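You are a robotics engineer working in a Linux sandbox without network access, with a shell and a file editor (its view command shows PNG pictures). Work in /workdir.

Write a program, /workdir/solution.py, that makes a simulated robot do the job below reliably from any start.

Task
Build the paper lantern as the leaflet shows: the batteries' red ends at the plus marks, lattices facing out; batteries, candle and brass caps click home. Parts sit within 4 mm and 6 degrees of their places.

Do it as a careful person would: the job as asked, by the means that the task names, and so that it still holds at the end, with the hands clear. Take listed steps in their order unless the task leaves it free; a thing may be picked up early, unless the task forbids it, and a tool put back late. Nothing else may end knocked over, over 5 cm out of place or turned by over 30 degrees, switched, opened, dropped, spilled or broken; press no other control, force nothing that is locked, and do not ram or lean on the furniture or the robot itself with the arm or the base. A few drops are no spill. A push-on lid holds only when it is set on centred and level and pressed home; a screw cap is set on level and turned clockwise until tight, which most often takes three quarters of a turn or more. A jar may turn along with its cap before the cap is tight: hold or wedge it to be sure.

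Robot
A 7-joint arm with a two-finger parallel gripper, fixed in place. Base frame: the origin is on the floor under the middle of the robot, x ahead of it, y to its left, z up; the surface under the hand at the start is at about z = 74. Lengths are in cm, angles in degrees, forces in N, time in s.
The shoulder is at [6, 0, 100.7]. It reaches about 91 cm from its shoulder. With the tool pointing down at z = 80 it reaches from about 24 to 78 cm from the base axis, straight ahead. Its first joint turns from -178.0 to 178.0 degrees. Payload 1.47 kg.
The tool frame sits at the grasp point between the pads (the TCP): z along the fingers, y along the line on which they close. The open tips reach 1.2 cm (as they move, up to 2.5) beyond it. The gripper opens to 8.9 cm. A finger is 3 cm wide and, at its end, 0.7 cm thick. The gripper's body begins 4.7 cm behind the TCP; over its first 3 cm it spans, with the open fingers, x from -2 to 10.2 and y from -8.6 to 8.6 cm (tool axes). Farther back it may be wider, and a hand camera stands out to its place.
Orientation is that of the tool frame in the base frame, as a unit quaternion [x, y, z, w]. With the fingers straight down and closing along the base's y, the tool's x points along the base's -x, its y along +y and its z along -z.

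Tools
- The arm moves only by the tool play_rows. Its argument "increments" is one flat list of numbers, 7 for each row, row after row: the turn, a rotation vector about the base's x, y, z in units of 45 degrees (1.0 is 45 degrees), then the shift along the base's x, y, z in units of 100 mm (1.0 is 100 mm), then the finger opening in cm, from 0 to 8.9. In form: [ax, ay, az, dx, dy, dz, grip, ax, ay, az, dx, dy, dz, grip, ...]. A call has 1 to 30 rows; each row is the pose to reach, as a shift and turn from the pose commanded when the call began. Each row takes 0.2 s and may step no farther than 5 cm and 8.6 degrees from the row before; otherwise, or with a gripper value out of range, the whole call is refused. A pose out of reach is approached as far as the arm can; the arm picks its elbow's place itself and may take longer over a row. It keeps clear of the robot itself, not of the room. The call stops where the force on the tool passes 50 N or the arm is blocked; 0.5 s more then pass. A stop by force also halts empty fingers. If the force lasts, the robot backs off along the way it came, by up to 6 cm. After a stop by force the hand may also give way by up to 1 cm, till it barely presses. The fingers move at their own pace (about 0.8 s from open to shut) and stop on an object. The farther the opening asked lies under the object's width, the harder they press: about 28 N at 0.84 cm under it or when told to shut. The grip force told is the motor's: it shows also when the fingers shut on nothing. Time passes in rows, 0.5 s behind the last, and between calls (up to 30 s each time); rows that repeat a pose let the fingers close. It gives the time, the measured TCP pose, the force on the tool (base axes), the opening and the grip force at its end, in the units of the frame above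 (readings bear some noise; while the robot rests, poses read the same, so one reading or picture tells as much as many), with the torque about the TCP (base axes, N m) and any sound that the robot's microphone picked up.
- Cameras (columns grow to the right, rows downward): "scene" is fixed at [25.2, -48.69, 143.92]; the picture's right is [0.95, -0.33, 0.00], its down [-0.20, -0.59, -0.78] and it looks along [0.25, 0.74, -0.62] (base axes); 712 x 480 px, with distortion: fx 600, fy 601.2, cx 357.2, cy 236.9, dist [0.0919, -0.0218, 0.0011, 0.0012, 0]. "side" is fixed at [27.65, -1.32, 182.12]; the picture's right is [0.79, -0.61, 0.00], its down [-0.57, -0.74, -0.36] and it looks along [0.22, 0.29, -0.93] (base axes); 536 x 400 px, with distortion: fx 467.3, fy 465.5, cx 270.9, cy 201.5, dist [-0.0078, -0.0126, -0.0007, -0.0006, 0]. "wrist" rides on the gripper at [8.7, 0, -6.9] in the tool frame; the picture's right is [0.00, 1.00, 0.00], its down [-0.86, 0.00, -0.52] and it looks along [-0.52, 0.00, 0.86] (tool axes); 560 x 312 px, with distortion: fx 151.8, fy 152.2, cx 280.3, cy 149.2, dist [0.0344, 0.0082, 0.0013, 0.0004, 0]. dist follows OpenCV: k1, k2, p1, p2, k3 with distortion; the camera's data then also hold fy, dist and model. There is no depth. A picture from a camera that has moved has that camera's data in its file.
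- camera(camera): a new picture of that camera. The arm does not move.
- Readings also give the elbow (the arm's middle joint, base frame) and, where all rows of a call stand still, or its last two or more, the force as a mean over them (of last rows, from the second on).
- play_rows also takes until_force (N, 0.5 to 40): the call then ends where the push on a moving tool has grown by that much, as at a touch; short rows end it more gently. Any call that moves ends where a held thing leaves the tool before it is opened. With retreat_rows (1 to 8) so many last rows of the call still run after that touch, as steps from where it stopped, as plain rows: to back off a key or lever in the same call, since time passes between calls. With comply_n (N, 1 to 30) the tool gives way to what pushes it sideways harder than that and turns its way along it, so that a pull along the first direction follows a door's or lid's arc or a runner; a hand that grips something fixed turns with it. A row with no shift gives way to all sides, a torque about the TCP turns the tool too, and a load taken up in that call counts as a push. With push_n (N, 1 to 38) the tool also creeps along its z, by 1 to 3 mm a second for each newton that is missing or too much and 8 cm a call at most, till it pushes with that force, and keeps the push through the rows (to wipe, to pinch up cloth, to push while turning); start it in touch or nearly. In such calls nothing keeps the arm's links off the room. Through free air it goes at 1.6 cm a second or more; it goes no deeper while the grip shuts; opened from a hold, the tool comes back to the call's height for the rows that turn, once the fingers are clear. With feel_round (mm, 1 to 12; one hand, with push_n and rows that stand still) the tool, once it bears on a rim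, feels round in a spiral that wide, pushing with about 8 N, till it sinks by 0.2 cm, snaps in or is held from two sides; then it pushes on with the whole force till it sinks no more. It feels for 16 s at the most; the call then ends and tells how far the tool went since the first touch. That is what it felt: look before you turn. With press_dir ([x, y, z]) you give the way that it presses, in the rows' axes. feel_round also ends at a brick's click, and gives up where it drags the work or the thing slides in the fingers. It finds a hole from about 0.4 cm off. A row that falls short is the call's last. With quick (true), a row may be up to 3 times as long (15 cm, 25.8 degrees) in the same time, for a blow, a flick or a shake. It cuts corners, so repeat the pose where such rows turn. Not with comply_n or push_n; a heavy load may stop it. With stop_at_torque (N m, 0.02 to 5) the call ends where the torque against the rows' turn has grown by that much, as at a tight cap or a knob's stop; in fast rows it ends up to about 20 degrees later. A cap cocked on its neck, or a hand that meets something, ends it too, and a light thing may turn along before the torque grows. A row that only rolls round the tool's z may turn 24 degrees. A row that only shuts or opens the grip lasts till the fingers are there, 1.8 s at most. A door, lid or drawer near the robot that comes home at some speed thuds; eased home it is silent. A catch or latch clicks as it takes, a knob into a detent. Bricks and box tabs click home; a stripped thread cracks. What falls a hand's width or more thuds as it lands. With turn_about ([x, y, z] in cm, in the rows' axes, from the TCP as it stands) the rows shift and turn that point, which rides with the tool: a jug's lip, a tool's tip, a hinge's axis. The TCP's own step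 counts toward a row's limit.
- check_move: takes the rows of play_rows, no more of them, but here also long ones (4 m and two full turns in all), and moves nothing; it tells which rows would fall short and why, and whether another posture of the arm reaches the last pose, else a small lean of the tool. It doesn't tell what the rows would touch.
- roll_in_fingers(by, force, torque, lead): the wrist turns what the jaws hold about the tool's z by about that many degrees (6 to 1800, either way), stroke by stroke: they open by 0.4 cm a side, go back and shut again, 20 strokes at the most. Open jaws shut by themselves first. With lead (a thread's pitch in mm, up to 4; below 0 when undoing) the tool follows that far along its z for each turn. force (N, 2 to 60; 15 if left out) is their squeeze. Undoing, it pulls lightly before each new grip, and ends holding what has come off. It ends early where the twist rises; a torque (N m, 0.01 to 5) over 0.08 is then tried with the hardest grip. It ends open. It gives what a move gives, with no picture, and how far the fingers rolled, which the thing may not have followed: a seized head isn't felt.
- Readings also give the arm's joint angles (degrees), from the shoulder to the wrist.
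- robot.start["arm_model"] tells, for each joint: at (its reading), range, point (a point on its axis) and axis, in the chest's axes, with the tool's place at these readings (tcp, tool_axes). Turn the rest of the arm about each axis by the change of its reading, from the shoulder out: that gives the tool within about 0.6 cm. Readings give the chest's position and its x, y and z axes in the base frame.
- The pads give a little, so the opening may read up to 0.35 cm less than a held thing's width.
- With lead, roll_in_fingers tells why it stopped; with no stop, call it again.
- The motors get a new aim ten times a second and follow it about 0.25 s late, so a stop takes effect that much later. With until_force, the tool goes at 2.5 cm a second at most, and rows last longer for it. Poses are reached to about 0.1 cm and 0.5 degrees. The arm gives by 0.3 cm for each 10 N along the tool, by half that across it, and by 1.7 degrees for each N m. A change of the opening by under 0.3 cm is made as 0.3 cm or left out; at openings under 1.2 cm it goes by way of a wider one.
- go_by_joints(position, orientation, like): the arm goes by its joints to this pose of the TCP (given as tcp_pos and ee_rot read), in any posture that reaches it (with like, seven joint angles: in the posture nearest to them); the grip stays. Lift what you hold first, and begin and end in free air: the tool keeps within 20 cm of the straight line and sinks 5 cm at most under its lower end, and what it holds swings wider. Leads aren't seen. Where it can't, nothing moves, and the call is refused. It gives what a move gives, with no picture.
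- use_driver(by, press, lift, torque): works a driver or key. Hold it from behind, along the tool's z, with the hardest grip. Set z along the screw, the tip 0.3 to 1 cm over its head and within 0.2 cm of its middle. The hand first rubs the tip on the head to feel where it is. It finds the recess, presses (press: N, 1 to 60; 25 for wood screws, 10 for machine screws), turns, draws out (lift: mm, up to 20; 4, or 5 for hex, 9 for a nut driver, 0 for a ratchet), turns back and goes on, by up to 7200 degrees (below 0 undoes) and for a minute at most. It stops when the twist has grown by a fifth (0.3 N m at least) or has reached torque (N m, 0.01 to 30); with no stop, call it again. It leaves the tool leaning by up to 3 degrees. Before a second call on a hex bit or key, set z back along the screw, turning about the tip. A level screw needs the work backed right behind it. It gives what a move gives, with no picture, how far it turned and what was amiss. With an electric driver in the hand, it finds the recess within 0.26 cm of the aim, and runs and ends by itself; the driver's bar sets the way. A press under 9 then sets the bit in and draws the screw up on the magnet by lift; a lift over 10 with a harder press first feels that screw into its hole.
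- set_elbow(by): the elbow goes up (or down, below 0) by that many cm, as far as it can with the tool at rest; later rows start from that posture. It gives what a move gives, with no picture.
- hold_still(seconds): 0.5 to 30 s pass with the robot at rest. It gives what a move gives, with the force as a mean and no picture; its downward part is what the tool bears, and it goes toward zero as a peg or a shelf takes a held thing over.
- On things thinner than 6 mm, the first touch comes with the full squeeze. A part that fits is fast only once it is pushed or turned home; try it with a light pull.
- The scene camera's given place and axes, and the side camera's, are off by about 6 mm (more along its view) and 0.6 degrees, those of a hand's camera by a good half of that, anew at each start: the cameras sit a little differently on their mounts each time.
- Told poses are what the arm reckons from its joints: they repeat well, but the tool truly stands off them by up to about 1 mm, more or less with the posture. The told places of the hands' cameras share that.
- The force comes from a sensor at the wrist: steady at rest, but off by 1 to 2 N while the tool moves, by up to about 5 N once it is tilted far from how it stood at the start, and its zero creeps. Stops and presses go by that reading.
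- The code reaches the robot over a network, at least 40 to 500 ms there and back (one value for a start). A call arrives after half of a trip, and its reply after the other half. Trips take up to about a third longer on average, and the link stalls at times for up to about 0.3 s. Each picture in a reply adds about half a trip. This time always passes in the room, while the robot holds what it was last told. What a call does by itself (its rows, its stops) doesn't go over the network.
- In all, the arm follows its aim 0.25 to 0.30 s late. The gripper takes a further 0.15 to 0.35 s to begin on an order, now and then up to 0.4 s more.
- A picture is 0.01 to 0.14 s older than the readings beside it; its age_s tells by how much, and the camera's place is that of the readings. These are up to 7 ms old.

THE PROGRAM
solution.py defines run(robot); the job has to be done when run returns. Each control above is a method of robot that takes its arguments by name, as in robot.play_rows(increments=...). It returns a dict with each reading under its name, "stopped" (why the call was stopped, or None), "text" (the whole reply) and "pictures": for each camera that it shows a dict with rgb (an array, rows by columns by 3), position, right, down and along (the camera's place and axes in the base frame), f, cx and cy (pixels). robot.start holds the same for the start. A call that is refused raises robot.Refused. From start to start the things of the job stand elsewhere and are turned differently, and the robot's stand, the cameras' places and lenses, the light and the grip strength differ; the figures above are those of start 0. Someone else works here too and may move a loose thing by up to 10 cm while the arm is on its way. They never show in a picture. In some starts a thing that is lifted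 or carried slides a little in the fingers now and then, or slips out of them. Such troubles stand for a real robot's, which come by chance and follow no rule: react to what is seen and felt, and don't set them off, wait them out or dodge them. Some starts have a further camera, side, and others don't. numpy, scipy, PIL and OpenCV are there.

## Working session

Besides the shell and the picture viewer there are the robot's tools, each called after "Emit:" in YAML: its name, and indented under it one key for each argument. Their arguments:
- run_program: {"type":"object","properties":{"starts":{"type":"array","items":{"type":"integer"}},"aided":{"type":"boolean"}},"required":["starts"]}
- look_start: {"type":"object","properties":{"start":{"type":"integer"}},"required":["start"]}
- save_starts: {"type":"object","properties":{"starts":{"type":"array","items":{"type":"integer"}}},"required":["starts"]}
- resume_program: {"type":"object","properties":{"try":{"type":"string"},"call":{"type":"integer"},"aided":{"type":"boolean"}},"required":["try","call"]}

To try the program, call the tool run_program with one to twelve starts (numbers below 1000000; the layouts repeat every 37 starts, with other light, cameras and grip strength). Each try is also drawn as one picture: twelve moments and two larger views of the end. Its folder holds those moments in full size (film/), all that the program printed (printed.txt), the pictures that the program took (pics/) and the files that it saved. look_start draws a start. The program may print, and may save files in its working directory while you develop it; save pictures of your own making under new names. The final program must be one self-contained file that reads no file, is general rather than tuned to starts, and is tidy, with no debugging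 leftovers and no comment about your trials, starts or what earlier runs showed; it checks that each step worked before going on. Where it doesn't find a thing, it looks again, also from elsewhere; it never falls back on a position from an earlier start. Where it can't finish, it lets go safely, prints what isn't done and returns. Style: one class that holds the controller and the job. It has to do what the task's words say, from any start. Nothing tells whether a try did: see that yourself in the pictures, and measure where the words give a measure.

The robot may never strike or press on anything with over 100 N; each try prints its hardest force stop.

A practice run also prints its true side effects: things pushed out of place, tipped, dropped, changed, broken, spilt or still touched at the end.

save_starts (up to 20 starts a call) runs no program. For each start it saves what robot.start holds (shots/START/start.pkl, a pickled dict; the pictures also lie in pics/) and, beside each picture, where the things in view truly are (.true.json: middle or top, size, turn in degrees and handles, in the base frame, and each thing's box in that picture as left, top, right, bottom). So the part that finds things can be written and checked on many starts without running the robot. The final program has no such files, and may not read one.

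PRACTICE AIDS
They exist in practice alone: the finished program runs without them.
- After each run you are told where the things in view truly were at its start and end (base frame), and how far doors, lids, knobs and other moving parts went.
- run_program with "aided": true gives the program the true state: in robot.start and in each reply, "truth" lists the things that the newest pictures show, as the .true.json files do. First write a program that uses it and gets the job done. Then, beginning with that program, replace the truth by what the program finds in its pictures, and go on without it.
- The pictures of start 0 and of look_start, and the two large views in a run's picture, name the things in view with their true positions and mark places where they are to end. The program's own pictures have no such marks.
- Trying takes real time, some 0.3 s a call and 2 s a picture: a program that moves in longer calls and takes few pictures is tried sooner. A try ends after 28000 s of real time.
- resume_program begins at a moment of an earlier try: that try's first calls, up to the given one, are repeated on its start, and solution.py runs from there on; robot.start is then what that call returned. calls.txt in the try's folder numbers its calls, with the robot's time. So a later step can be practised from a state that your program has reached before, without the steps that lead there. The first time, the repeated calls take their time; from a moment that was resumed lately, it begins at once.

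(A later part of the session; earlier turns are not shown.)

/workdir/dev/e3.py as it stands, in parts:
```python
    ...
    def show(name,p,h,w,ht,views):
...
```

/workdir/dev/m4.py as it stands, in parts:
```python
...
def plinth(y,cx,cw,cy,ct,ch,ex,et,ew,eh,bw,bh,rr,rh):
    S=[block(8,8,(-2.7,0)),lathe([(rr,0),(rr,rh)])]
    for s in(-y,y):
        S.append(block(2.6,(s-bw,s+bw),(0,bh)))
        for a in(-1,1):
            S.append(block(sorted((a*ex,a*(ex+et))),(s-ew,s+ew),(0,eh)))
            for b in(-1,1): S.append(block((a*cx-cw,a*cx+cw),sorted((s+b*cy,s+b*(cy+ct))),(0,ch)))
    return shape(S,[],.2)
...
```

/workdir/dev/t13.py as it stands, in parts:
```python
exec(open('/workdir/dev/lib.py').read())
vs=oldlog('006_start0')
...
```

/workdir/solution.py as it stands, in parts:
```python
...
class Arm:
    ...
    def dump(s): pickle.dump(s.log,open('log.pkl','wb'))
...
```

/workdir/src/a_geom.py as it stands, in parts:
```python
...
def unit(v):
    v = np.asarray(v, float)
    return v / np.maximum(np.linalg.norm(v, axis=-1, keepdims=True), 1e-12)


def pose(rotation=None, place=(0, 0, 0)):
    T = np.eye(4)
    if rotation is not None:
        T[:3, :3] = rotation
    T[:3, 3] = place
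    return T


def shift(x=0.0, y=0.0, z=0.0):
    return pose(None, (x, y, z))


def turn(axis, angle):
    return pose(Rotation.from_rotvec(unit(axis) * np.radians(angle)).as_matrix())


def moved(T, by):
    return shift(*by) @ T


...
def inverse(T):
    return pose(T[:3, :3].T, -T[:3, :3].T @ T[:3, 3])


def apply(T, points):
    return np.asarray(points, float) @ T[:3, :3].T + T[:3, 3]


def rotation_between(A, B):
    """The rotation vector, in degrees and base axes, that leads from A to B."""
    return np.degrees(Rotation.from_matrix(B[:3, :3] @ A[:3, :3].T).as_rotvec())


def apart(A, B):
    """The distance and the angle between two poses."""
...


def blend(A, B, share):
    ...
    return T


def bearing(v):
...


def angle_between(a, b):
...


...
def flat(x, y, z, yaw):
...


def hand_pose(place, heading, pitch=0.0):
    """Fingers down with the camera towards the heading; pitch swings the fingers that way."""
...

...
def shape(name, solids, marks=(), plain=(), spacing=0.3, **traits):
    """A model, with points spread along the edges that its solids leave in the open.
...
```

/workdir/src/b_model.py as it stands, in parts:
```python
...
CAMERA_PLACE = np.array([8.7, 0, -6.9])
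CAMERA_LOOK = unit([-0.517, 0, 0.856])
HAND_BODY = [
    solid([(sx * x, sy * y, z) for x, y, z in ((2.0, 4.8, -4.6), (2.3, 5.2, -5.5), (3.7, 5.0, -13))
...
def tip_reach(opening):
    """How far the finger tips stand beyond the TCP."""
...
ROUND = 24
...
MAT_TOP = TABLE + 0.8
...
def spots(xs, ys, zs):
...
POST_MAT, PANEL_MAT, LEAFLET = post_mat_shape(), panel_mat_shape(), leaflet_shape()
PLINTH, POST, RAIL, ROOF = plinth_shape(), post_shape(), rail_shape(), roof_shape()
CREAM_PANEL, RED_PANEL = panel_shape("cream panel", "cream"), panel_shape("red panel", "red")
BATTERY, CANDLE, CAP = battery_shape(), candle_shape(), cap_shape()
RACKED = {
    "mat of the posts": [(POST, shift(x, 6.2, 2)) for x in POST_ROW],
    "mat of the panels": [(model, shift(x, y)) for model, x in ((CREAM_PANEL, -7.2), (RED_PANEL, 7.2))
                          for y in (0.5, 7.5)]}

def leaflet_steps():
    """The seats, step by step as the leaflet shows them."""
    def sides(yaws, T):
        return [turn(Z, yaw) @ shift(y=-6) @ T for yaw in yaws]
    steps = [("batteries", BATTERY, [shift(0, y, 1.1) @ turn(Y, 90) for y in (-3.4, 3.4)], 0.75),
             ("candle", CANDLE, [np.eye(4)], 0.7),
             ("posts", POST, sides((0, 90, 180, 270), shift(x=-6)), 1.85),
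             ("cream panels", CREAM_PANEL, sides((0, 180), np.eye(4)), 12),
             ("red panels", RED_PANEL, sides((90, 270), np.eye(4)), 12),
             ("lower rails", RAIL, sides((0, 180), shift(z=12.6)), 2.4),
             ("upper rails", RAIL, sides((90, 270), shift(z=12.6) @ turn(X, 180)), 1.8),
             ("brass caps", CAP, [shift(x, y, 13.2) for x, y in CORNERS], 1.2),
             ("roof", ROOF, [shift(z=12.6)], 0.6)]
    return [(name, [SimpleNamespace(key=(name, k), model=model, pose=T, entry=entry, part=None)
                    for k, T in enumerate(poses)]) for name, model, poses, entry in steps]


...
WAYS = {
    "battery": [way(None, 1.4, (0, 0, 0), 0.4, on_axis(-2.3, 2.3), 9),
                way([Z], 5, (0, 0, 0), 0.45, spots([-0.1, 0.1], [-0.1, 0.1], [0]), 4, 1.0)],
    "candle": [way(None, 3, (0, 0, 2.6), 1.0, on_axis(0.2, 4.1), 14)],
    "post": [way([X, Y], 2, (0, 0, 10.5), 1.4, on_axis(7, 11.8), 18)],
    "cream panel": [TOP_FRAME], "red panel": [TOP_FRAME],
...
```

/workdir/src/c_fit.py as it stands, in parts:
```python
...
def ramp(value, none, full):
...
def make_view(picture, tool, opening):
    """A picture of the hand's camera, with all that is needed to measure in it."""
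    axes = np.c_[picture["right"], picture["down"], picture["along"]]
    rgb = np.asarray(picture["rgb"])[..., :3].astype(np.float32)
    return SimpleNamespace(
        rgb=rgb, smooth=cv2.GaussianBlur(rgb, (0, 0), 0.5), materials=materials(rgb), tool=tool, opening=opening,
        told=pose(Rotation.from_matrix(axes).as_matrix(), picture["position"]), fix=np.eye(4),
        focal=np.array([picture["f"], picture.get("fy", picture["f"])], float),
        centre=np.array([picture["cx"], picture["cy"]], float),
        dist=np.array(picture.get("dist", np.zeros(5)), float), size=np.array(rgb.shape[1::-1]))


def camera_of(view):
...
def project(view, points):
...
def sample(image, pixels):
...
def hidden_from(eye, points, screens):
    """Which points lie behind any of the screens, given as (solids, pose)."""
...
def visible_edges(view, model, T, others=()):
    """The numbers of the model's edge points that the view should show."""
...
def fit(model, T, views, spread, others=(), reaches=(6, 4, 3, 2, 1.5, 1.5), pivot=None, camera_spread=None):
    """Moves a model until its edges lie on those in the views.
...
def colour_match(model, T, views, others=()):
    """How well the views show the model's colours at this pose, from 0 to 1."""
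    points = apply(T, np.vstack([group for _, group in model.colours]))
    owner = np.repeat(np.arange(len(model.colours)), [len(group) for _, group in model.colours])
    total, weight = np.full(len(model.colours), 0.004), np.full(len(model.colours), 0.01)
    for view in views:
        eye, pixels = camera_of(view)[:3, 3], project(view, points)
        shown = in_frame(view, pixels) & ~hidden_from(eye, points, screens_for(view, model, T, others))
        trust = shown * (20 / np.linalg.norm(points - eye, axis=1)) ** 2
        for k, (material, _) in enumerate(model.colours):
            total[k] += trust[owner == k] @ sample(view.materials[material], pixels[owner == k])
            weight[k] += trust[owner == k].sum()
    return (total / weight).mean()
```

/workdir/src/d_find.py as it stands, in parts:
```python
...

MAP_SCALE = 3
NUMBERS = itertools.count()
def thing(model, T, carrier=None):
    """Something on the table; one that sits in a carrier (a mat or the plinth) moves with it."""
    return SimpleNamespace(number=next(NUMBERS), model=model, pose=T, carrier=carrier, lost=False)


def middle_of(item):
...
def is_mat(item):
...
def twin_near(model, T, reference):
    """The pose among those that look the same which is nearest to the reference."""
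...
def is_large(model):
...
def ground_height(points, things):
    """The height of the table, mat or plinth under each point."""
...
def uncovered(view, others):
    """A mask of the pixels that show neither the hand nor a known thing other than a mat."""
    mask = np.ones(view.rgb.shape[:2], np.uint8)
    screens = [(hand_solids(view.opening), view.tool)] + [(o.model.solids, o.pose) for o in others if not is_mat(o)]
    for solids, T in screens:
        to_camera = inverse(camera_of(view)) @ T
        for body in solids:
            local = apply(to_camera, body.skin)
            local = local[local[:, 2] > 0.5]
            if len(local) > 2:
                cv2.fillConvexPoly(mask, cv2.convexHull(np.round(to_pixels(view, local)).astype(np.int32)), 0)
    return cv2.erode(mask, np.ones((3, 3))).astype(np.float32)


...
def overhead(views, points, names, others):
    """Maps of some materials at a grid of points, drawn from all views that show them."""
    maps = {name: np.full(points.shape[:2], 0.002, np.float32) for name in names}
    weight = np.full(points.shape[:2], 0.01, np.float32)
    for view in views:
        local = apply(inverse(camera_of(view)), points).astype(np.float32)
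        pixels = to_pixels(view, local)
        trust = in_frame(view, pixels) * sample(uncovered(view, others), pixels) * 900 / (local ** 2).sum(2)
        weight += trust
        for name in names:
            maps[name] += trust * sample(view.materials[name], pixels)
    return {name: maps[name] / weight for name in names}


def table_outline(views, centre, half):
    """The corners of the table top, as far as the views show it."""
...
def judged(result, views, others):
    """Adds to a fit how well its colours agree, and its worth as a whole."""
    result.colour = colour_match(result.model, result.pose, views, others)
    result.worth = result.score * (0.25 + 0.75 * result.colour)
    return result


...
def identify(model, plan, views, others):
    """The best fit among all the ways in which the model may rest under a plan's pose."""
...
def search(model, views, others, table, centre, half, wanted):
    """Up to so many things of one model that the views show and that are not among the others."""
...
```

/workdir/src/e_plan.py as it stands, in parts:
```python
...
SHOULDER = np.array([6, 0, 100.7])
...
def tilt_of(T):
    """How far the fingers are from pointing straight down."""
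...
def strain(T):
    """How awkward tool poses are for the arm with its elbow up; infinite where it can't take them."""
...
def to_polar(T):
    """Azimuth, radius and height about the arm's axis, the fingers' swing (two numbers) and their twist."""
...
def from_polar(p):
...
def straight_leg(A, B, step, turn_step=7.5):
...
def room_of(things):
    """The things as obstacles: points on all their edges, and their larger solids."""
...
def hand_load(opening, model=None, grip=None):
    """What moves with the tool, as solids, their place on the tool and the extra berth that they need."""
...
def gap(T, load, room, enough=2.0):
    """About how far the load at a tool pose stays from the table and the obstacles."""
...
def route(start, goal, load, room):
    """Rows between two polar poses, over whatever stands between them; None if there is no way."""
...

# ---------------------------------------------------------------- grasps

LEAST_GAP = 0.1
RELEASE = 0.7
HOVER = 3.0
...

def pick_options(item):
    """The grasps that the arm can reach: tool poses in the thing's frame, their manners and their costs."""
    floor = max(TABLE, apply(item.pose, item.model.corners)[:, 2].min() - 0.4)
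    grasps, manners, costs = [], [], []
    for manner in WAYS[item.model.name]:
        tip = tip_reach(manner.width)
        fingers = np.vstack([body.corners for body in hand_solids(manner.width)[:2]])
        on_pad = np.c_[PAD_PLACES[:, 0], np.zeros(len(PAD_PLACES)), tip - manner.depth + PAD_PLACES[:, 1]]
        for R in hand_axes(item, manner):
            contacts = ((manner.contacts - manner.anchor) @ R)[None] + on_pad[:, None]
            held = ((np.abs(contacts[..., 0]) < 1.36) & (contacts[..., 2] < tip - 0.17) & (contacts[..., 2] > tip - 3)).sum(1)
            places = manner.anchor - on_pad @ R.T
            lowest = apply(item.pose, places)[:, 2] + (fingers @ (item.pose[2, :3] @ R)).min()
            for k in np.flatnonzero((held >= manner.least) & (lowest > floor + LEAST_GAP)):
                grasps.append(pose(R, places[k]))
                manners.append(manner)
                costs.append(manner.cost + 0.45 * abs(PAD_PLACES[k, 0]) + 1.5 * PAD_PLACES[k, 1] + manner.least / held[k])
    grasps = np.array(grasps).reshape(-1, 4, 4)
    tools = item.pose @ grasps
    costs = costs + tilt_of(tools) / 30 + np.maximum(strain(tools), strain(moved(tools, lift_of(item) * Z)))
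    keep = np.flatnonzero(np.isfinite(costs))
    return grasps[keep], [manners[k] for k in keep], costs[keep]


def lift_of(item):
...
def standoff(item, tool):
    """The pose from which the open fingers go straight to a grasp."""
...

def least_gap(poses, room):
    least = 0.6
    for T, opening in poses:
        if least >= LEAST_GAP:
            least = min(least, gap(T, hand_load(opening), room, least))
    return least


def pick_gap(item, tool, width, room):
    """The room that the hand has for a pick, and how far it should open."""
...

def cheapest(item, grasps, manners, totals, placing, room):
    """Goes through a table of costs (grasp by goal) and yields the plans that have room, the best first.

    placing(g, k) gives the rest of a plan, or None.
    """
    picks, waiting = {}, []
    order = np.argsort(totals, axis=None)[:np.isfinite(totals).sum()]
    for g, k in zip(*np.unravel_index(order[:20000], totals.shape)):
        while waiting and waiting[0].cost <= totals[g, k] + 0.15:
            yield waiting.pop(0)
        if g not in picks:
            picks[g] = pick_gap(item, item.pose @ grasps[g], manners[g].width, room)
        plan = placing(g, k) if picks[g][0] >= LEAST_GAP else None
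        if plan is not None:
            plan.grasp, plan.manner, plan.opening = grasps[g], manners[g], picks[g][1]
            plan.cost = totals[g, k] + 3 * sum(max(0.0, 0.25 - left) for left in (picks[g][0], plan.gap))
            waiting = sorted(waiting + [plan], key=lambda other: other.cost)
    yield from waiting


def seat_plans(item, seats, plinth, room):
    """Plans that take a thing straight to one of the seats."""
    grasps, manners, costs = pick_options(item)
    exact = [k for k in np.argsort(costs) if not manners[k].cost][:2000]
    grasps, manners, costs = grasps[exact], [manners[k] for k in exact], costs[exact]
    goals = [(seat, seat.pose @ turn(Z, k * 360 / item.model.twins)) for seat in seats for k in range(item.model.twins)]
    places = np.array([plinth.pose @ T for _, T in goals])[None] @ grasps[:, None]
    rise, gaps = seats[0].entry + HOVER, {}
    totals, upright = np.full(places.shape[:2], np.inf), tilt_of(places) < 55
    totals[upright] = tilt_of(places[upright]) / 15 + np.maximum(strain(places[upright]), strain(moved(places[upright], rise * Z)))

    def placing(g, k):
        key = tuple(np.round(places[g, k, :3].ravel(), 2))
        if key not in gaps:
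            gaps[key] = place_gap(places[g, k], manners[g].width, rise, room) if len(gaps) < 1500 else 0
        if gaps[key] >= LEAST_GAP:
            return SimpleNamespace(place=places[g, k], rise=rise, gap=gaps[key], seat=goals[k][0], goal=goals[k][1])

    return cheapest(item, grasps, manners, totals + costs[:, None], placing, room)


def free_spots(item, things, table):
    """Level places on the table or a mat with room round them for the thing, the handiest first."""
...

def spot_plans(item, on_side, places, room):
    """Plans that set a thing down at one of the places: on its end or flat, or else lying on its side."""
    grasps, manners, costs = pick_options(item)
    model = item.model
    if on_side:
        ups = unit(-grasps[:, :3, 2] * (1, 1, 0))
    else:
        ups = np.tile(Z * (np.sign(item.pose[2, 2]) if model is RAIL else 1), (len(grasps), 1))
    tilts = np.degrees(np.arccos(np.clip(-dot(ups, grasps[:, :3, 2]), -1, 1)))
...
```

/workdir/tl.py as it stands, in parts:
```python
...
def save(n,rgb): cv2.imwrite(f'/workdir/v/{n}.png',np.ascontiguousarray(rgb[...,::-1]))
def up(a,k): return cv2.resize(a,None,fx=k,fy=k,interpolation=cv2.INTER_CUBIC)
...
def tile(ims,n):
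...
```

```bash
cd /workdir && python - <<'EOF'
import re
p='src/c_fit.py'; s=open(p).read()
s=s.replace('''        rgb=rgb, smooth=cv2.GaussianBlur(rgb, (0, 0), 0.5), materials=materials(rgb), tool=tool, opening=opening,
''','''        smooth=cv2.GaussianBlur(rgb, (0, 0), 0.5), tool=tool, opening=opening,
        materials={name: np.uint8(255 * share) for name, share in materials(rgb).items()},
''')
s=s.replace("sample(view.materials[material], pixels[owner == k])","sample(view.materials[material], pixels[owner == k]) / 255")
open(p,'w').write(s)
p='src/d_find.py'; s=open(p).read()
s=s.replace("view.rgb.shape[:2]","view.smooth.shape[:2]").replace("trust * sample(view.materials[name], pixels)","trust * sample(view.materials[name], pixels) / 255")
s=s.replace("pose=T, carrier=carrier, lost=False)","pose=T, carrier=carrier, lost=False, views=[], failures=0)")
s=s.replace('''    result.colour = colour_match(result.model, result.pose, views, others)
''','''    result.views, result.colour = views, colour_match(result.model, result.pose, views, others)
''')
s=s.replace("return SimpleNamespace(number=next(NUMBERS), model=model, pose=T, carrier=carrier, lost=False, views=[], failures=0)",
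"return SimpleNamespace(number=next(NUMBERS), model=model, pose=T, carrier=carrier,\n                           lost=False, views=[], failures=0)")
open(p,'w').write(s)
p='src/b_model.py'; s=open(p).read()
s=s.replace("\n\n\n\n\n# ---","\n\n\n# ---")
s=s.replace("CAMERA_LOOK = unit([-0.517, 0, 0.856])\n","SIGHT = unit([-0.38, 0, 0.92])\nWIDEST = 8.9\n")
s=s.replace('''

def leaflet_steps():''','''STOCK = [(POST_MAT, 1), (PANEL_MAT, 1), (LEAFLET, 1), (PLINTH, 1), (ROOF, 1), (RAIL, 4), (CANDLE, 1), (BATTERY, 2),
         (CAP, 4), (POST, 4), (CREAM_PANEL, 2), (RED_PANEL, 2)]


def leaflet_steps():''')
open(p,'w').write(s)

p='src/e_plan.py'; s=open(p).read()
s=s.replace('''

# ---------------------------------------------------------------- grasps
''','''

def vantage(point, distance, current, load, things, twist=None, earlier=()):
    """A tool pose from which the camera has a good look at a point, from another side than the earlier views."""
    azimuth, room = bearing(point - SHOULDER), room_of(things)
    screens = [(item.model.solids, item.pose) for item in things
               if np.linalg.norm(middle_of(item) - point) > 2 and item.model.radius > 4]
    choices = []
    for turned_by, pitch, extra in itertools.product(range(-135, 136, 15), (-15, 0, 15, 30), (0, 4, 9, 15)):
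        T = hand_pose(point, azimuth + turned_by, pitch) @ shift(*(-CAMERA_PLACE - (distance + extra) * SIGHT))
        detour = apart(current, T)[1] / 200 if twist is None else abs(turned_by - twist) / 30
        alike = sum(ramp(angle_between(apply(T, CAMERA_PLACE) - point, view.told[:3, 3] - point), 30, 10)
                    for view in earlier)
        choices.append((extra / 6 + abs(pitch) / 40 + detour + alike, T))
    poses = np.array([T for _, T in choices])
    costs, best = np.array([cost for cost, _ in choices]) + strain(poses), (np.inf, None)
    for k in np.argsort(costs):
        if costs[k] < best[0] and gap(poses[k], load, room) > 1.5:
            hidden = hidden_from(apply(poses[k], CAMERA_PLACE), point + spots([-1, 1], [-1, 1], [0.5]), screens).mean()
            best = min(best, (costs[k] + 3 * hidden, poses[k]), key=lambda choice: choice[0])
    return best[1]


# ---------------------------------------------------------------- grasps
''')
s=s.replace('''def least_gap(poses, room):''','''def straightened(grip, manner):
    """How a part lies in the tool's frame once the pads have closed on it."""
    closing = grip[1, :3]
    axes = [unit(closing * (1, 1, 0))] if manner.axes is None else [s * axis for axis in manner.axes for s in (1, -1)]
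    axis = grip[:3, :3] @ max(axes, key=lambda other: other @ closing)
    anchor = apply(grip, manner.anchor)
    return shift(anchor[0], 0, anchor[2]) @ turn(np.cross(axis, Y), angle_between(axis, Y)) @ shift(*-anchor) @ grip


def least_gap(poses, room):''')
s=s.replace('''def cheapest(item, grasps, manners, totals, placing, room):''','''def cheapest(item, grasps, manners, totals, placing, room, held):''')
s=s.replace('''            picks[g] = pick_gap(item, item.pose @ grasps[g], manners[g].width, room)''','''            picks[g] = (1, None) if held else pick_gap(item, item.pose @ grasps[g], manners[g].width, room)''')
s=s.replace('''def pick_options(item):
    """The grasps that the arm can reach: tool poses in the thing's frame, their manners and their costs."""
''','''def pick_options(item, held=None):
    """The grasps that the arm can reach: tool poses in the thing's frame, their manners and their costs."""
    if held:
        return inverse(held.grip)[None], [held.manner], np.zeros(1)
''')
s=s.replace("def seat_plans(item, seats, plinth, room):","def seat_plans(item, seats, plinth, room, held=None):").replace("def spot_plans(item, on_side, places, room):","def spot_plans(item, on_side, places, room, held=None):")
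s=s.replace("= pick_options(item)\n","= pick_options(item, held)\n").replace("placing, room)\n","placing, room, held)\n")
open(p,'w').write(s)
EOF
cat > src/m_builder.py <<'EOF'


# ---------------------------------------------------------------- the builder

WORKSPACE = (40, 10), 75
SEARCH_PATTERN = [(0, 0)] + [(r * np.cos(a), r * np.sin(a)) for r, count in ((0.15, 6), (0.3, 10))
                             for a in np.arange(count) * 2 * np.pi / count]


class LanternBuilder:
    """Moves the arm, keeps track of the things on the table and builds the lantern."""

    def __init__(self, robot):
        self.robot = robot
        self.clicks = 0
        self.read(robot.start)
        self.aim, self.asked = self.tool, min(self.opening, WIDEST)
        self.fix = np.eye(4)
        self.things, self.steps = [], leaflet_steps()
        self.table = self.plinth = self.held = None

    # ------------------------------------------------------------ moving

    def read(self, reply):
        self.reply = reply
        self.tool = pose(Rotation.from_quat(reply["ee_rot"]).as_matrix(), reply["tcp_pos"])
        self.force, self.opening = np.array(reply["ft_force"], float), reply["grip_width"]
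        self.clicks += "click" in reply["text"]

    def play(self, rows, opening=None, **options):
        """Runs through tool poses and tells whether the arm got to the last of them."""
        self.asked = self.asked if opening is None else float(np.clip(opening, 0, WIDEST))
        while rows:
            count = 1
            while count < min(len(rows), 30) and apart(self.aim, rows[count])[1] < 120:
                count += 1
            sent, rows = rows[:count], rows[count:]
            increments = [np.r_[rotation_between(self.aim, T) / 45, (T - self.aim)[:3, 3] / 10, self.asked] for T in sent]
            self.read(self.robot.play_rows(increments=np.ravel(increments).tolist(), **options))
            if "on the row's line" in self.reply["text"]:
                way = [blend(A, B, share) for A, B in zip([self.aim] + sent, sent) for share in np.linspace(0, 1, 11)]
                self.aim = min(way, key=lambda T: np.linalg.norm((T - self.tool)[:3, 3]))
                return False
            if self.reply["stopped"] or "out of reach" in self.reply["text"]:
                self.aim = self.tool
                return False
            self.aim = sent[-1]
        return True

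    def line(self, goal, step=2.0, opening=None, **options):
        return self.play(straight_leg(self.aim, goal, step), opening, **options)

    def rise(self, height, step=2.0):
        return self.line(moved(self.aim, height * Z), step)

    def set_fingers(self, opening):
        self.play([self.aim] * 2, opening)

    def others(self, *items):
        """All things but these and the one in the hand."""
        left_out = [item.number for item in items] + ([self.held.item.number] if self.held else [])
        return [other for other in self.things if other.number not in left_out]

    def load(self, opening=None):
        if self.held:
            return hand_load(self.opening, self.held.item.model, self.held.grip)
        return hand_load(max(self.opening, opening or 0))

    def travel(self, goal, opening=None):
        """Goes to a pose, over whatever stands in the way."""
        if goal is None:
            raise RuntimeError("there is no place for the hand")
        start = to_polar(self.aim)
        if abs(start[5]) > 120 and start[5] * self.reply["joint angles"][6] > 0:
            start[5] -= 360 * np.sign(start[5])
        rows = route(start, to_polar(goal), self.load(opening), room_of(self.others()))
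        if rows is None:
            raise RuntimeError("there is no way for the hand")
        arrived = self.play(rows, opening)
        self.check_hold()
        if not arrived and not (self.reply["stopped"] is None and self.line(goal)):
            raise RuntimeError("the arm did not get where it was sent")

    # ------------------------------------------------------------ looking

    def snap(self):
        self.read(self.robot.camera(camera="wrist"))
        view = make_view(self.reply["pictures"]["wrist"], self.tool, self.opening)
        view.fix = self.fix
        if self.held:
            self.held.item.pose = self.tool @ self.held.grip
        self.seen(view)  #DEV
        return view

    def look_at(self, point, distance, twist=None, earlier=()):
        self.travel(vantage(np.array(point), distance, self.aim, self.load(), self.others(), twist, earlier))
        return self.snap()

    def screens(self, *items):
        """The things that may hide these from the camera."""
        return [other for other in self.things if not other.lost and all(other is not item for item in items)]

    def move(self, item, T):
        """Notes a new pose for a thing and for all that it carries."""
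        change = T @ inverse(item.pose)
        for other in self.things:
            if other is item or other.carrier is item:
                other.pose = change @ other.pose

    def set_lost(self, item, lost):
        for other in self.things:
            if other is item or other.carrier is item:
                other.lost, other.views = lost, []

    def collect(self, model, views, centre, half):
        """Searches the views for the things of a model that are lost or not yet known."""
        known = [item for item in self.things if item.model is model]
        lost = [item for item in known if item.lost]
        wanted = next(count for kind, count in STOCK if kind is model) - len(known) + len(lost)
        for result in search(model, views, self.screens(), self.table, centre, half, wanted) if wanted else ():
            if lost:
                item = lost.pop(np.argmin([apart(other.pose, result.pose)[0] for other in lost]))
                self.move(item, result.pose)
                self.set_lost(item, False)
            else:
                item = thing(model, result.pose)
                self.things += [item] + [thing(part, item.pose @ T, item) for part, T in RACKED.get(model.name, ())]
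            item.views = result.views
            self.note("found", result)  #DEV

    def sweep(self, radius, height, azimuths):
        views = []
        for azimuth in sorted(azimuths, reverse=bool(bearing(self.aim[:3, 3] - SHOULDER) > 15)):
            self.travel(from_polar((azimuth, radius, height, 0, -20, 0)))
            views.append(self.snap())
        return views

    def survey(self):
        """Finds the table, the large things on it and as many of the small ones as show."""
        self.rise(max(0, 110 - self.aim[2, 3]))
        views = []
        for radius, height, azimuths in ((44, 114, (75, 35, -5, -45)), (52, 110, (95, 55, 15, -25, -65))):
            views += self.sweep(radius, height, azimuths)
            self.table = table_outline(views, *WORKSPACE)
            for model, _ in STOCK[:4] if self.table is not None else ():
                self.collect(model, views, *WORKSPACE)
            if sum(is_large(item.model) for item in self.things) == 4:
                break
        else:
            raise RuntimeError("the plinth, the mats and the leaflet were not all found")
        self.plinth = next(item for item in self.things if item.model is PLINTH)
        self.calibrate()
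        for view in views:
            view.fix = self.fix
        mats = [item for item in self.things if is_mat(item)]
        for mat in mats:
            close = []
            for x in (8, -8):
                close.append(self.look_at(apply(mat.pose, (x, -9, 0)), 27, earlier=close))
            mat.views = mat.views + close
            views += close
        for item in self.things:
            if is_large(item.model) and item is not self.plinth:
                self.refit(item, item.views, (0.5, 0.5, 0.03, 0.1, 0.1, 2))
        for model, _ in STOCK[4:9]:
            self.collect(model, views, *WORKSPACE)

    def calibrate(self):
        """Finds how the camera sits on the hand from views of the plinth from all sides."""
        for _ in range(3):
            centre, others = self.plinth.pose[:3, 3], self.screens(self.plinth)
            views = [self.look_at(centre, distance, twist) for twist, distance in ((-110, 19), (-20, 30), (15, 17), (110, 19))]
            result = fit(PLINTH, self.plinth.pose, views, (1, 1, 0.05, 0.1, 0.1, 3), others,
                         (12, 8, 6, 4, 3, 2, 1.5, 1.5, 1.5), camera_spread=(0.4, 0.4, 0.6, 0.5, 0.5, 0.5))
            scores = [fit(PLINTH, result.pose, [view], [0.01] * 6, others, (1.5,)).score for view in views]
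            self.note("calibrated", judged(result, views, others), np.round(scores, 2), vec(views[0].fix))  #DEV
            if min(scores) > 0.35:
                self.fix, self.plinth.pose, self.plinth.views = views[0].fix, result.pose, views[-1:]
                return
            self.find_again(self.plinth)
        raise RuntimeError("the plinth could not be measured")

    def refit(self, item, views, spread, reaches=(5, 4, 3, 2, 1.5, 1.5)):
        """Measures a thing anew, level axes through its middle being the pivot; tells whether it is there."""
        others = self.screens(item)
        pivot = shift(*middle_of(item))
        result = judged(fit(item.model, item.pose, views, spread, others, reaches, pivot), views, others)
        newest = result if len(views) == 1 else fit(item.model, result.pose, views[-1:], [0.01] * 6, others, (1.5,))
        self.note("refit", result, round(newest.score, 2), vec(inverse(pivot) @ result.pose @ inverse(item.pose) @ pivot))  #DEV
        if newest.score < 0.25 or result.colour < 0.25:
            return False
        self.move(item, result.pose)
        item.views = views[-3:]
        return True

    def find_again(self, item):
        """Looks for a thing that is not where it was: first round about that place, then everywhere."""
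        self.set_lost(item, True)
        if item.carrier is not None and item.carrier is not self.plinth and not self.held:
            self.find_again(item.carrier)
            if self.refit(item, [self.look_at(middle_of(item), 22)], (0.3, 0.3, 0.05, 2, 2, 3)):
                return
            item.carrier, item.lost = None, True
        centre, views = np.r_[middle_of(item)[:2], MAT_TOP], []
        for distance in (32, 26, 26):
            views.append(self.look_at(centre, distance, earlier=views))
            if len(views) > 1:
                self.collect(item.model, views, centre, 14 + item.model.radius)
                if not item.lost:
                    return
        self.search_table(item.model)
        if item.lost:
            raise RuntimeError(f"a {item.model.name} was not found again")

    def search_table(self, model):
        """Looks over the whole table for the missing things of a model."""
        for radius, height, azimuths in ((44, 112, (85, 50, 15, -20, -55)), (58, 104, (95, 70, 45, 20, -5, -30, -55))):
            before = len([item for item in self.screens() if item.model is model])
            self.collect(model, self.sweep(radius, height, azimuths), *WORKSPACE)
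            if len([item for item in self.screens() if item.model is model]) > before:
                return

    def inspect(self, item):
        """Takes a close look at a thing and at what lies round it."""
        for _ in range(3):
            view = self.look_at(middle_of(item), 19 + item.model.radius / 2, earlier=item.views[-1:])
            if item.carrier is None:
                views, others = item.views[-1:] + [view], self.screens(item)
                result = identify(item.model, plan_under(item, others), views, others)
                if result.worth > 1.1 * judged(fit(item.model, item.pose, views, LOOSE, others, (3, 2, 1.5), shift(*middle_of(item))), views, others).worth:
                    item.pose = result.pose
            if self.refit(item, item.views[-1:] + [view], LOOSE if item.carrier is None else IN_RACK):
                return
            self.find_again(item)
        raise RuntimeError(f"a {item.model.name} could not be made out")

    # ------------------------------------------------------------ holding

    def check_hold(self):
        if self.held and (self.opening < self.held.width - 0.25 or "left the tool" in self.reply["text"]):
            item, self.held = self.held.item, None
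            item.lost, item.views = True, []
            raise RuntimeError(f"a {item.model.name} slipped out of the fingers")

    def measure_hold(self, view):
        """Measures how the part lies between the pads."""
        held = self.held
        pivot = view.tool @ shift(*apply(held.grip, held.manner.anchor))
        result = fit(held.item.model, view.tool @ held.grip, [view], (0.15, 0.01, 0.1, 0.2, 2, 0.3), (),
                     (4, 3, 2, 1.5, 1.5), pivot)
        self.note("hold", judged(result, [view], ()), vec(inverse(pivot) @ result.pose @ inverse(view.tool @ held.grip) @ pivot))  #DEV
        held.grip, held.item.pose = inverse(view.tool) @ result.pose, result.pose

    def pick(self, item, plan):
        """Takes a thing as planned and lifts it; tells whether the plan still fitted it."""
        planned = item.pose
        self.travel(standoff(item, planned @ plan.grasp), plan.opening)
        if not self.refit(item, item.views[-1:] + [self.snap()], LOOSE if item.carrier is None else IN_RACK):
            self.find_again(item)
            return False
        item.pose = twin_near(item.model, item.pose, planned)
        distance, angle = apart(planned @ plan.grasp, item.pose @ plan.grasp)
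        if distance > 0.6 or angle > 7:
            return False
        tool = item.pose @ plan.grasp
        before = standoff(item, tool)
        self.line(before)
        self.play(straight_leg(before, tool @ shift(z=-0.6), 0.4) + straight_leg(tool @ shift(z=-0.6), tool, 0.15), until_force=5)
        if apart(self.tool, tool)[0] > 0.25:
            self.line(before)
            raise RuntimeError(f"the fingers met something at a {item.model.name}")
        self.set_fingers(plan.manner.width - 0.9)
        if not -0.3 < self.opening - plan.manner.width < 0.3:
            self.set_fingers(plan.opening)
            self.line(before)
            raise RuntimeError(f"the fingers did not get hold of a {item.model.name}")
        grip = straightened(inverse(self.tool) @ item.pose, plan.manner)
        self.held = SimpleNamespace(item=item, grip=grip, manner=plan.manner, width=self.opening)
        item.carrier, item.views = None, []
        self.rise(lift_of(item) + 1.5, 0.8)
        self.check_hold()
        self.measure_hold(self.snap())
        return True

    def let_go(self, rise):
        """Opens the fingers a little and draws them up."""
        held, self.held = self.held, None
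        held.item.pose = self.tool @ held.grip
        self.set_fingers(held.manner.width + RELEASE)
        self.rise(rise, 1.2)

    def lower(self, goal, force=4.0, step=0.1):
        """Goes slowly to a pose or to a touch before it; gives the height that is left."""
        self.line(goal, step, until_force=force)
        self.check_hold()
        return self.tool[2, 3] - goal[2, 3]

    def set_down(self, plan):
        """Puts the held thing on a free place."""
        item = self.held.item
        place = plan.place @ inverse(plan.grasp) @ inverse(self.held.grip)
        place[:3, :3] = plan.place[:3, :3]
        self.travel(moved(place, plan.rise * Z))
        self.rise(0.7 - plan.rise, 1.0)
        self.lower(moved(place, -0.5 * Z), 3, 0.08)
        self.let_go(HOVER + 2)
        item.pose = plan.goal

    # ------------------------------------------------------------ mounting

    def measure_plinth(self, view):
        return self.refit(self.plinth, [view], (0.3, 0.3, 0.08, 0.1, 0.1, 1.5))

    def enter(self, seat_tool, entry):
        """Feels round a seat until the held part dips into it; gives the tool's pose at the seat."""
        depth = min(0.5, entry - 0.05)
        for offset in SEARCH_PATTERN:
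            T = moved(seat_tool, (*offset, 0))
            self.line(moved(T, (entry + 0.35) * Z), 0.8)
            left = self.lower(moved(T, (entry - depth) * Z))
            self.note("probe", None, np.round(offset, 2), round(left, 2), vec(self.tool @ inverse(self.aim))[3:], (self.tool - self.aim)[:3, 3], self.force)  #DEV
            if left < depth - 0.25:
                return T
            self.line(moved(T, (entry + 0.35) * Z))
        raise RuntimeError(f"a {self.held.item.model.name} did not go into its seat")

    def press_home(self, item):
        """Presses a part down with the finger tips until it clicks."""
        model = item.model
        top, opening = {"battery": (0.7, 0), "candle": (4.25, 1.3), "cap": (1.8, 0)}[model.name]
        point = item.pose[:3, 3] + top * Z
        azimuth, room = bearing(point - SHOULDER), room_of(self.others(item))
        poses = [hand_pose(point + tip_reach(opening) * Z, bearing(self.plinth.pose[:3, 0]) + k * 90) for k in range(4)]
        T = min((T for T in poses if gap(T, hand_load(opening), room) > 0.1), key=lambda T: strain(T) + apart(T, self.aim)[1] / 100)
        self.travel(moved(T, 3 * Z), opening)
        self.line(moved(T, 1.2 * Z))
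        clicks = self.clicks
        self.line(moved(T, -1.4 * Z), 0.15, until_force=36)
        self.note("pressed", None, self.clicks - clicks, self.tool[2, 3] - T[2, 3], self.force)  #DEV
        self.line(moved(T, 3 * Z))

    def mount(self, plan):
        """Carries the held part to its seat and puts it in."""
        item, seat = self.held.item, plan.seat
        self.travel(moved(self.plinth.pose @ plan.goal @ inverse(self.held.grip), plan.rise * Z))
        view = self.snap()
        self.measure_hold(view)
        if not self.measure_plinth(view):
            raise RuntimeError("the plinth is not where it was")
        T = self.enter(self.plinth.pose @ plan.goal @ inverse(self.held.grip), seat.entry)
        self.line(moved(T, 0.4 * Z), 0.4, until_force=6)
        left = self.lower(moved(T, -0.3 * Z), 8) - 0.3
        self.note("seated", None, round(left, 2), self.force, self.clicks)  #DEV
        self.let_go(min(plan.rise, 6))
        item.pose, item.carrier, seat.part = self.plinth.pose @ seat.pose, self.plinth, item
        if item.model in (BATTERY, CANDLE, CAP):
            self.press_home(item)

    def choose(self, seats):
        """The loose part to take next for some seats."""
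        model = seats[0].model
        for _ in range(3):
            loose = [item for item in self.things if item.model is model and item.carrier is not self.plinth]
            if model is RAIL:
                loose = sorted(loose, key=lambda item: -item.pose[2, 2] * seats[0].pose[2, 2])[:len(seats)]
            if loose:
                return min(loose, key=lambda item: (item.failures, np.linalg.norm((middle_of(item) - SHOULDER)[:2])))
            self.search_table(model)
        raise RuntimeError(f"no {model.name} was found")

    def plan_for(self, item, seats):
        """The best plan for a part: straight to a seat, or else to a place where it can be taken better."""
        room = room_of(self.others(item))
        direct = next(seat_plans(item, seats, self.plinth, room), None)
        if direct is not None and direct.cost < 6 or item.carrier is not None:
            return direct
        staged = spot_plans(item, item.model is BATTERY, free_spots(item, self.things, self.table), room)
        first = None
        for plan in itertools.islice(staged, 8):
            first = first or plan
            if next(seat_plans(thing(item.model, plan.goal), seats, self.plinth, room), None):
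                return plan
        return direct or first

    def fetch(self, seats):
        """One attempt at filling one of the seats, or at making a part ready for that."""
        item = self.choose(seats)
        item.failures += 1
        if item.lost:
            self.find_again(item)
        self.inspect(item)
        for _ in range(3):
            plan = self.plan_for(item, seats)
            if plan is None:
                raise RuntimeError(f"there is no way to take a {item.model.name}")
            self.note("plan", None, item.model.name, plan.seat and plan.seat.key, f"cost {plan.cost:.1f} open {plan.opening:.1f} gap {plan.gap:.2f} tilt {tilt_of(item.pose @ plan.grasp):.0f}/{tilt_of(plan.place):.0f}", vec(plan.grasp))  #DEV
            if self.pick(item, plan):
                item.failures -= 1
                return self.mount(plan) if plan.seat else self.set_down(plan)

    def build(self):
        if self.plinth is None:  #DEV
            self.survey()  #DEDENT
        for name, seats in self.steps:
            for _ in range(3 * len(seats) + 3):
                free = [seat for seat in seats if seat.part is None]
                if free:
                    self.checkpoint(name)  #DEV
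                    try:
                        self.fetch(free)
                    except RuntimeError as trouble:
                        self.note("TROUBLE", None, trouble)  #DEV
                        if self.held:
                            raise
            if any(seat.part is None for seat in seats):
                raise RuntimeError(f"the {name} are not all in place")


def run(robot):
    try:
        LanternBuilder(robot).build()
    except RuntimeError as trouble:
        print("Not done:", trouble)
EOF
cat >> src/d_find.py <<'EOF'


def plan_under(item, others):
    """The pose of the plan that belongs to a resting thing."""
    middle = middle_of(item)
    lengthwise = item.pose[:3, 2 if item.model.twins == ROUND or item.model is POST else 0]
    return flat(*middle[:2], ground_height(middle, others)[0], bearing(lengthwise))
EOF
sed -i 's/^MAP_SCALE = 3$/MAP_SCALE = 3\nLOOSE, IN_RACK = (0.4, 0.4, 0.15, 4, 4, 6), (0.3, 0.3, 0.04, 1.5, 1.5, 2)/' src/d_find.py
cat > dev/hook.py <<'EOF'


# ================================================================ DEV ONLY
import pickle as _pk, time as _tm, os as _os, json as _js, traceback as _tb, io as _io
np.set_printoptions(precision=2, suppress=True, linewidth=220)
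def vec(T): return np.r_[T[:3,3],np.degrees(Rotation.from_matrix(T[:3,:3]).as_rotvec())]
_NAMED = {m.name: m for m, _ in STOCK}
_NAMED.update({f'{n}#{k}': w for n, ws in WAYS.items() for k, w in enumerate(ws)})
_IDS = {id(v): k for k, v in _NAMED.items()}
def _pic(path):
    p = _js.load(open(path + '.json')); p['rgb'] = cv2.imread(path + '.png')[..., ::-1].copy(); return p
def _view(meta):
    v = make_view(_pic(meta['path']), meta['tool'], meta['opening']); v.fix = meta['fix']; v.path = meta['path']; return v
def _meta(v): return dict(path=v.path, tool=v.tool, opening=v.opening, fix=v.fix)
class _P(_pk.Pickler):
    def persistent_id(s, o):
        if id(o) in _IDS: return _IDS[id(o)]
        if isinstance(o, SimpleNamespace) and hasattr(o, 'smooth'): return _pk.dumps(_meta(o)).hex()
class _U(_pk.Unpickler):
    cache = {}
    def persistent_load(s, k):
        if k in _NAMED: return _NAMED[k]
        if k not in s.cache: s.cache[k] = _view(_pk.loads(bytes.fromhex(k)))
        return s.cache[k]
class _Robot:
    def __init__(s, r, n=0): s.r = r; s.n = n; s.start = r.start; s.Refused = r.Refused; s.f = open('calls.log', 'w', buffering=1)
    def __getattr__(s, name):
        def call(**kw):
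            d = getattr(s.r, name)(**kw); s.n += 1
            inc = kw.get('increments'); o = {k: v for k, v in kw.items() if k != 'increments'}
            extra = [l for l in d['text'].split('\n') if l.split(':')[0] not in ('time', 'tcp_pos', 'ee_rot', 'ft_force', 'ft_torque', 'grip_width', 'finger_force', 'joint angles', 'elbow', 'chest position', 'chest axes', "joints allow a turn about the tool's z of")]
            print(s.n, d.get('time'), name, f'{len(inc)//7}r g{inc[-1]:.1f}' if inc else '', o or '', d.get('tcp_pos'), 'F', d.get('ft_force'), 'T', d.get('ft_torque'), 'w', d.get('grip_width'), d.get('finger_force'), ' | '.join(extra)[:260] if name != 'camera' else '', file=s.f)
            return d
        return call
class _Dev(LanternBuilder):
    def seen(s, v):
        k = s.robot.n - s.base; v.path = f'{_os.getcwd()}/pics/{s.robot.n:03d}_wrist'
        if not _os.path.exists(v.path + '.json'):
            _os.makedirs('mine', exist_ok=True); v.path = f'{_os.getcwd()}/mine/{s.robot.n:03d}_wrist'; p = dict(s.reply['pictures']['wrist'])
            cv2.imwrite(v.path + '.png', np.asarray(p.pop('rgb'))[..., 2::-1]); _js.dump({k: np.asarray(x).tolist() for k, x in p.items()}, open(v.path + '.json', 'w'))
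    def note(s, tag, r, *rest):
        head = f'{s.robot.n} {s.reply["time"]:.0f}s {tag}'
        if r is not None:
            s.k += 1; head += f' #{s.k} {r.model.name} s{r.score:.2f} c{r.colour:.2f} n{r.seen:.0f} at{apply(r.pose, r.model.middle)}'
            _pk.dump(dict(k=s.k, n=s.robot.n, tag=tag, model=r.model.name, pose=r.pose, views=[_meta(v) for v in r.views], things=[(t.model.name, t.pose, t.lost) for t in s.things]), s.fits); s.fits.flush()
        print(head, *rest, file=s.log)
        if tag.isupper(): print(head, *rest)
    def checkpoint(s, name):
        with open(f'ck_{s.robot.n}.pkl', 'wb') as f: _P(f).dump({k: v for k, v in s.__dict__.items() if k not in ('robot', 'log', 'fits', 'reply', 'base')})
        s.note('--- ' + name, None, f'cpu {_tm.process_time():.0f}')
        if name == CONFIG.get('stop'): raise SystemExit
def run(robot):
    global NUMBERS
    n = 0
    if CONFIG.get('resume'): n = CONFIG['resume'][1]
    b = _Dev(_Robot(robot, n)); b.k = 0; b.base = n; b.log = open('log.txt', 'w', buffering=1); b.fits = open('fits.pkl', 'wb')
    if n:
        b.__dict__.update(_U(open(f'/workdir/runs/{CONFIG["resume"][0]}/ck_{n}.pkl', 'rb')).load()); NUMBERS = itertools.count(1000 + n * 10)
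    try: b.build(); b.note('DONE', None)
    except SystemExit: pass
    except RuntimeError as e: b.note('GAVE UP', None, e)
    except Exception: print(_tb.format_exc()[-900:]); print(_tb.format_exc(), file=b.log)
EOF
cat > build.py <<'EOF'
"usage: build.py final | build.py [stop=NAME] [resume=RUN:CALL]"
import sys,glob
src=''.join(open(f).read() for f in sorted(glob.glob('/workdir/src/*.py')))
if sys.argv[1:]==['final']:
    out=[]
    for l in src.split('\n'):
        if l.endswith('#DEV'): continue
        if l.endswith('#DEDENT'): l=l[4:-len('  #DEDENT')]
        out.append(l)
    src='\n'.join(out)
else:
    c=dict(a.split('=') for a in sys.argv[1:])
    if 'resume' in c: r,n=c['resume'].split(':'); c['resume']=(r,int(n))
    src+=f'\nCONFIG={c!r}\n'+open('/workdir/dev/hook.py').read()
compile(src,'solution.py','exec'); open('/workdir/solution.py','w').write(src); print(len(src.split('\n')),'lines')
EOF
cat > dev/lib.py <<'EOF'
import sys,glob,pickle; sys.path.insert(0,'/workdir')
for _f in sorted(glob.glob('/workdir/src/*.py'))+['/workdir/dev/hook.py']: exec(compile(open(_f).read(),_f,'exec'))
from tl import save,up,tile,load,truth
np.set_printoptions(precision=2,suppress=True,linewidth=170)
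def oldlog(run):
    out=[]
    for p in pickle.load(open(f'/workdir/runs/{run}/log.pkl','rb')):
        w=p['f']<200
        v=make_view(p,pose(p['R'],p['p']),p['g']); v.name=p['name']; v.wrist=w; v.truth=p.get('truth'); out.append(v)
    return out
def rundir(r): return sorted(glob.glob(f'/workdir/runs/{r}*'),key=len)[0]
def fits(r):
    out={}; f=open(rundir(r)+'/fits.pkl','rb')
    while True:
        try: d=pickle.load(f)
        except EOFError: return out
        out[d['k']]=d
def ck(r,n):
    b=LanternBuilder.__new__(LanternBuilder); b.__dict__.update(_U(open(f'{rundir(r)}/ck_{n}.pkl','rb')).load()); b.note=lambda *a:None; return b
def world(d): 
    out=[thing(_NAMED[n],T) for n,T,lost in d['things'] if not lost]
    return out
def draw(view,items,k=4,others=(),pad=14,box=None,gam=.8):
    pts=[]
    for m,T in items:
        sh=visible_edges(view,m,T,others); pts.append(project(view,apply(T,m.points[sh])))
    P=np.vstack(pts) if pts else np.zeros((0,2))
    if box is None:
        Q=P if len(P) else project(view,apply(items[0][1],items[0][0].corners))
        lo=np.clip(Q.min(0)-pad,0,view.size-20).astype(int);hi=np.clip(Q.max(0)+pad,lo+20,view.size).astype(int)
    else: lo,hi=np.array(box[:2]),np.array(box[2:])
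    if k>20: k=k/max(hi-lo)
    im=up((255*(view.smooth[lo[1]:hi[1],lo[0]:hi[0]].clip(0,255)/255)**gam).astype(np.uint8),k)
    for u in P: cv2.circle(im,tuple(np.round(((u-lo+.5)*k-.5)*16).astype(int)),13,(0,255,255),-1,cv2.LINE_AA,4)
    return im
def plane(v,T,r1,r2,k,grid=1.):
    "picture of the xy plane of T"
    a,b=np.meshgrid(np.arange(r1[0],r1[1],1/k),np.arange(r2[1],r2[0],-1/k))
    m=project(v,apply(T,np.dstack([a,b,0*a]))).astype(np.float32)
    im=cv2.remap(v.smooth,m,None,cv2.INTER_CUBIC).clip(0,255);im=(255*(im/255)**.7).astype(np.uint8)
    for x in np.arange(np.ceil(r1[0]/grid),r1[1]/grid)*grid:
        for y in np.arange(np.ceil(r2[0]/grid),r2[1]/grid)*grid: cv2.circle(im,(int(round((x-r1[0])*k)),int(round((r2[1]-y)*k))),2 if x%1==0 and y%1==0 else 1,(0,255,255) if x and y else (255,0,255),-1)
    return im
def rayd(v,uv):
    K=np.array([[v.focal[0],0,v.centre[0]],[0,v.focal[1],v.centre[1]],[0,0,1]])
    n=cv2.undistortPointsIter(np.array(uv,float).reshape(-1,1,2),K,v.dist,None,None,(3,50,1e-9))[:,0]
    return unit(np.c_[n,np.ones(len(n))]@camera_of(v)[:3,:3].T)
def onz(v,uv,z):
    d=rayd(v,uv);c=camera_of(v)[:3,3];return c+d*((z-c[2])/d[:,2:])
EOF
cat > dev/show.py <<'EOF'
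"show.py RUN k1 k2 ... : draws fits (newest view); kA = all things in full view; kV = all views"
exec(open('/workdir/dev/lib.py').read())
ims=[]; size=380
for a in sys.argv[1:]:
    if '_' in a: F=fits(a); continue
    if a[0]=='s': size=int(a[1:]); continue
    d=F[int(a.rstrip('AVR'))]; m=_NAMED[d['model']]; W=world(d); me=min([t for t in W if t.model is m] or [None],key=lambda t:t and apart(t.pose,d['pose'])[0]); oth=[t for t in W if t is not me]
    for meta in (d['views'] if 'V' in a else d['views'][-1:]):
        v=_view(meta)
        if 'A' in a: im=draw(v,[(t.model,t.pose) for t in oth]+[(m,d['pose'])],size*1.6,box=(0,0,560,260))
        else: im=draw(v,[(m,d['pose'])],size,oth,pad=22)
        cv2.putText(im,a,(3,16),0,.55,(255,255,255),2); ims.append(im)
save('t1',tile(ims,max(1,min(len(ims),1600//max(i.shape[1] for i in ims)))))
EOF
python build.py "stop=cream panels"
```

```text
1643 lines
```

Emit:
run_program:
  starts: [0]

```text
start 0: the program ran to its end; ended at 5 s after 3 calls; force stops 0; side effects: none; picture: runs/010_start0/film.png
truly, at the start (base frame, cm): lantern plinth middle [39.7, 28.8, 76.0], turned 32.0 degrees; grooved post middle [63.9, 20.4, 83.0], turned -49.0 degrees; grooved post middle [68.2, 15.5, 83.0], turned -49.0 degrees; grooved post middle [72.5, 10.6, 83.0], turned -49.0 degrees; grooved post middle [76.7, 5.7, 83.0], turned -49.0 degrees; cream lattice panel middle [18.7, 55.3, 80.7], turned -45.0 degrees; red lattice panel middle [28.8, 45.0, 80.7], turned -45.0 degrees; cream lattice panel middle [23.7, 60.2, 80.7], turned -45.0 degrees; red lattice panel middle [33.8, 50.0, 80.7], turned -45.0 degrees; top rail middle [44.3, 2.5, 74.6], turned -55.0 degrees; top rail middle [49.5, 9.0,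 75.4], turned 136.0 degrees; top rail middle [58.9, 10.4, 75.4], turned -49.0 degrees; top rail middle [62.7, 13.6, 75.4], turned -49.0 degrees; lantern roof middle [18.0, 38.7, 77.1], turned 127.0 degrees; lantern battery middle [66.1, -11.5, 75.2], turned 144.0 degrees; lantern battery middle [55.9, -3.1, 75.5], turned 8.0 degrees
truly, at the end (base frame, cm): lantern plinth middle [39.7, 28.8, 76.0], turned 32.0 degrees; grooved post middle [63.9, 20.4, 83.0], turned -49.0 degrees; grooved post middle [68.2, 15.5, 83.0], turned -49.0 degrees; grooved post middle [72.5, 10.6, 83.0], turned -49.0 degrees; grooved post middle [76.7, 5.7, 83.0], turned -49.0 degrees; cream lattice panel middle [18.7, 55.3, 80.7], turned -45.0 degrees; red lattice panel middle [28.8, 45.0, 80.7], turned -45.0 degrees; cream lattice panel middle [23.7, 60.2, 80.7], turned -45.0 degrees; red lattice panel middle [33.8, 50.0, 80.7], turned -45.0 degrees; top rail middle [44.3, 2.5, 74.6], turned -55.0 degrees; top rail middle [49.5, 9.0, 75.4], turned 136.0 degrees; top rail middle [58.9, 10.4, 75.4], turned -49.0 degrees; top rail middle [62.7, 13.6, 75.4], turned -49.0 degrees; lantern roof middle [18.0, 38.7, 77.1], turned 127.0 degrees; lantern battery middle [66.1, -11.5, 75.2], turned 144.0 degrees; lantern battery middle [55.9, -3.1, 75.5], turned 8.0 degrees
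Traceback (most recent call last):
  File "solution.py", line 1639, in run
    try: b.build(); b.note('DONE', None)
         ~~~~~~~^^
  File "solution.py", line 1558, in build
    self.survey()  #DEDENT
    ~~~~~~~~~~~^^
  File "solution.py", line 1298, in survey
    views += self.sweep(radius, height, azimuths)
             ~~~~~~~~~~^^^^^^^^^^^^^^^^^^^^^^^^^^
  File "solution.py", line 1290, in sweep
    views.append(self.snap())
                 ~~~~~~~~~^^
  File "solution.py", line 1242, in snap
    self.read(self.robot.camera(camera="wrist"))
    ~~~~~~~~~^^^^^^^^^^^^^^^^^^^^^^^^^^^^^^^^^^^
  File "solution.py", line 1181, in read
    self.tool = pose(Rotation.from_quat(reply["ee_rot"]).as_matrix(), reply["tcp_pos"])
                                        ~~~~~^^^^^^^^^^
KeyError: 'ee_rot'
```

```bash
cd /workdir && python - <<'EOF'
p='src/m_builder.py'; s=open(p).read()
s=s.replace('''        self.read(self.robot.camera(camera="wrist"))
        view = make_view(self.reply["pictures"]["wrist"], self.tool, self.opening)
        view.fix = self.fix
        if self.held:
            self.held.item.pose = self.tool @ self.held.grip
        self.seen(view)  #DEV
''','''        picture = self.robot.camera(camera="wrist")["pictures"]["wrist"]
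        view = make_view(picture, self.tool, self.opening)
        self.pictures += 1
        self.camera = blend(self.camera, inverse(self.tool) @ view.told, 1 / self.pictures)
        view.tool, view.fix = view.told @ inverse(self.camera), self.fix
        if self.held:
            self.held.item.pose = view.tool @ self.held.grip
        self.seen(view, picture)  #DEV
''')
s=s.replace("        self.clicks = 0\n","        self.clicks = self.pictures = 0\n").replace("        self.fix = np.eye(4)\n","        self.camera = self.fix = np.eye(4)\n")
open(p,'w').write(s)
p='dev/hook.py'; s=open(p).read()
s=s.replace("def seen(s, v):","def seen(s, v, picture):").replace("p = dict(s.reply['pictures']['wrist'])","p = dict(picture)")
open(p,'w').write(s)
EOF
python build.py "stop=cream panels"
```

```text
1645 lines
```

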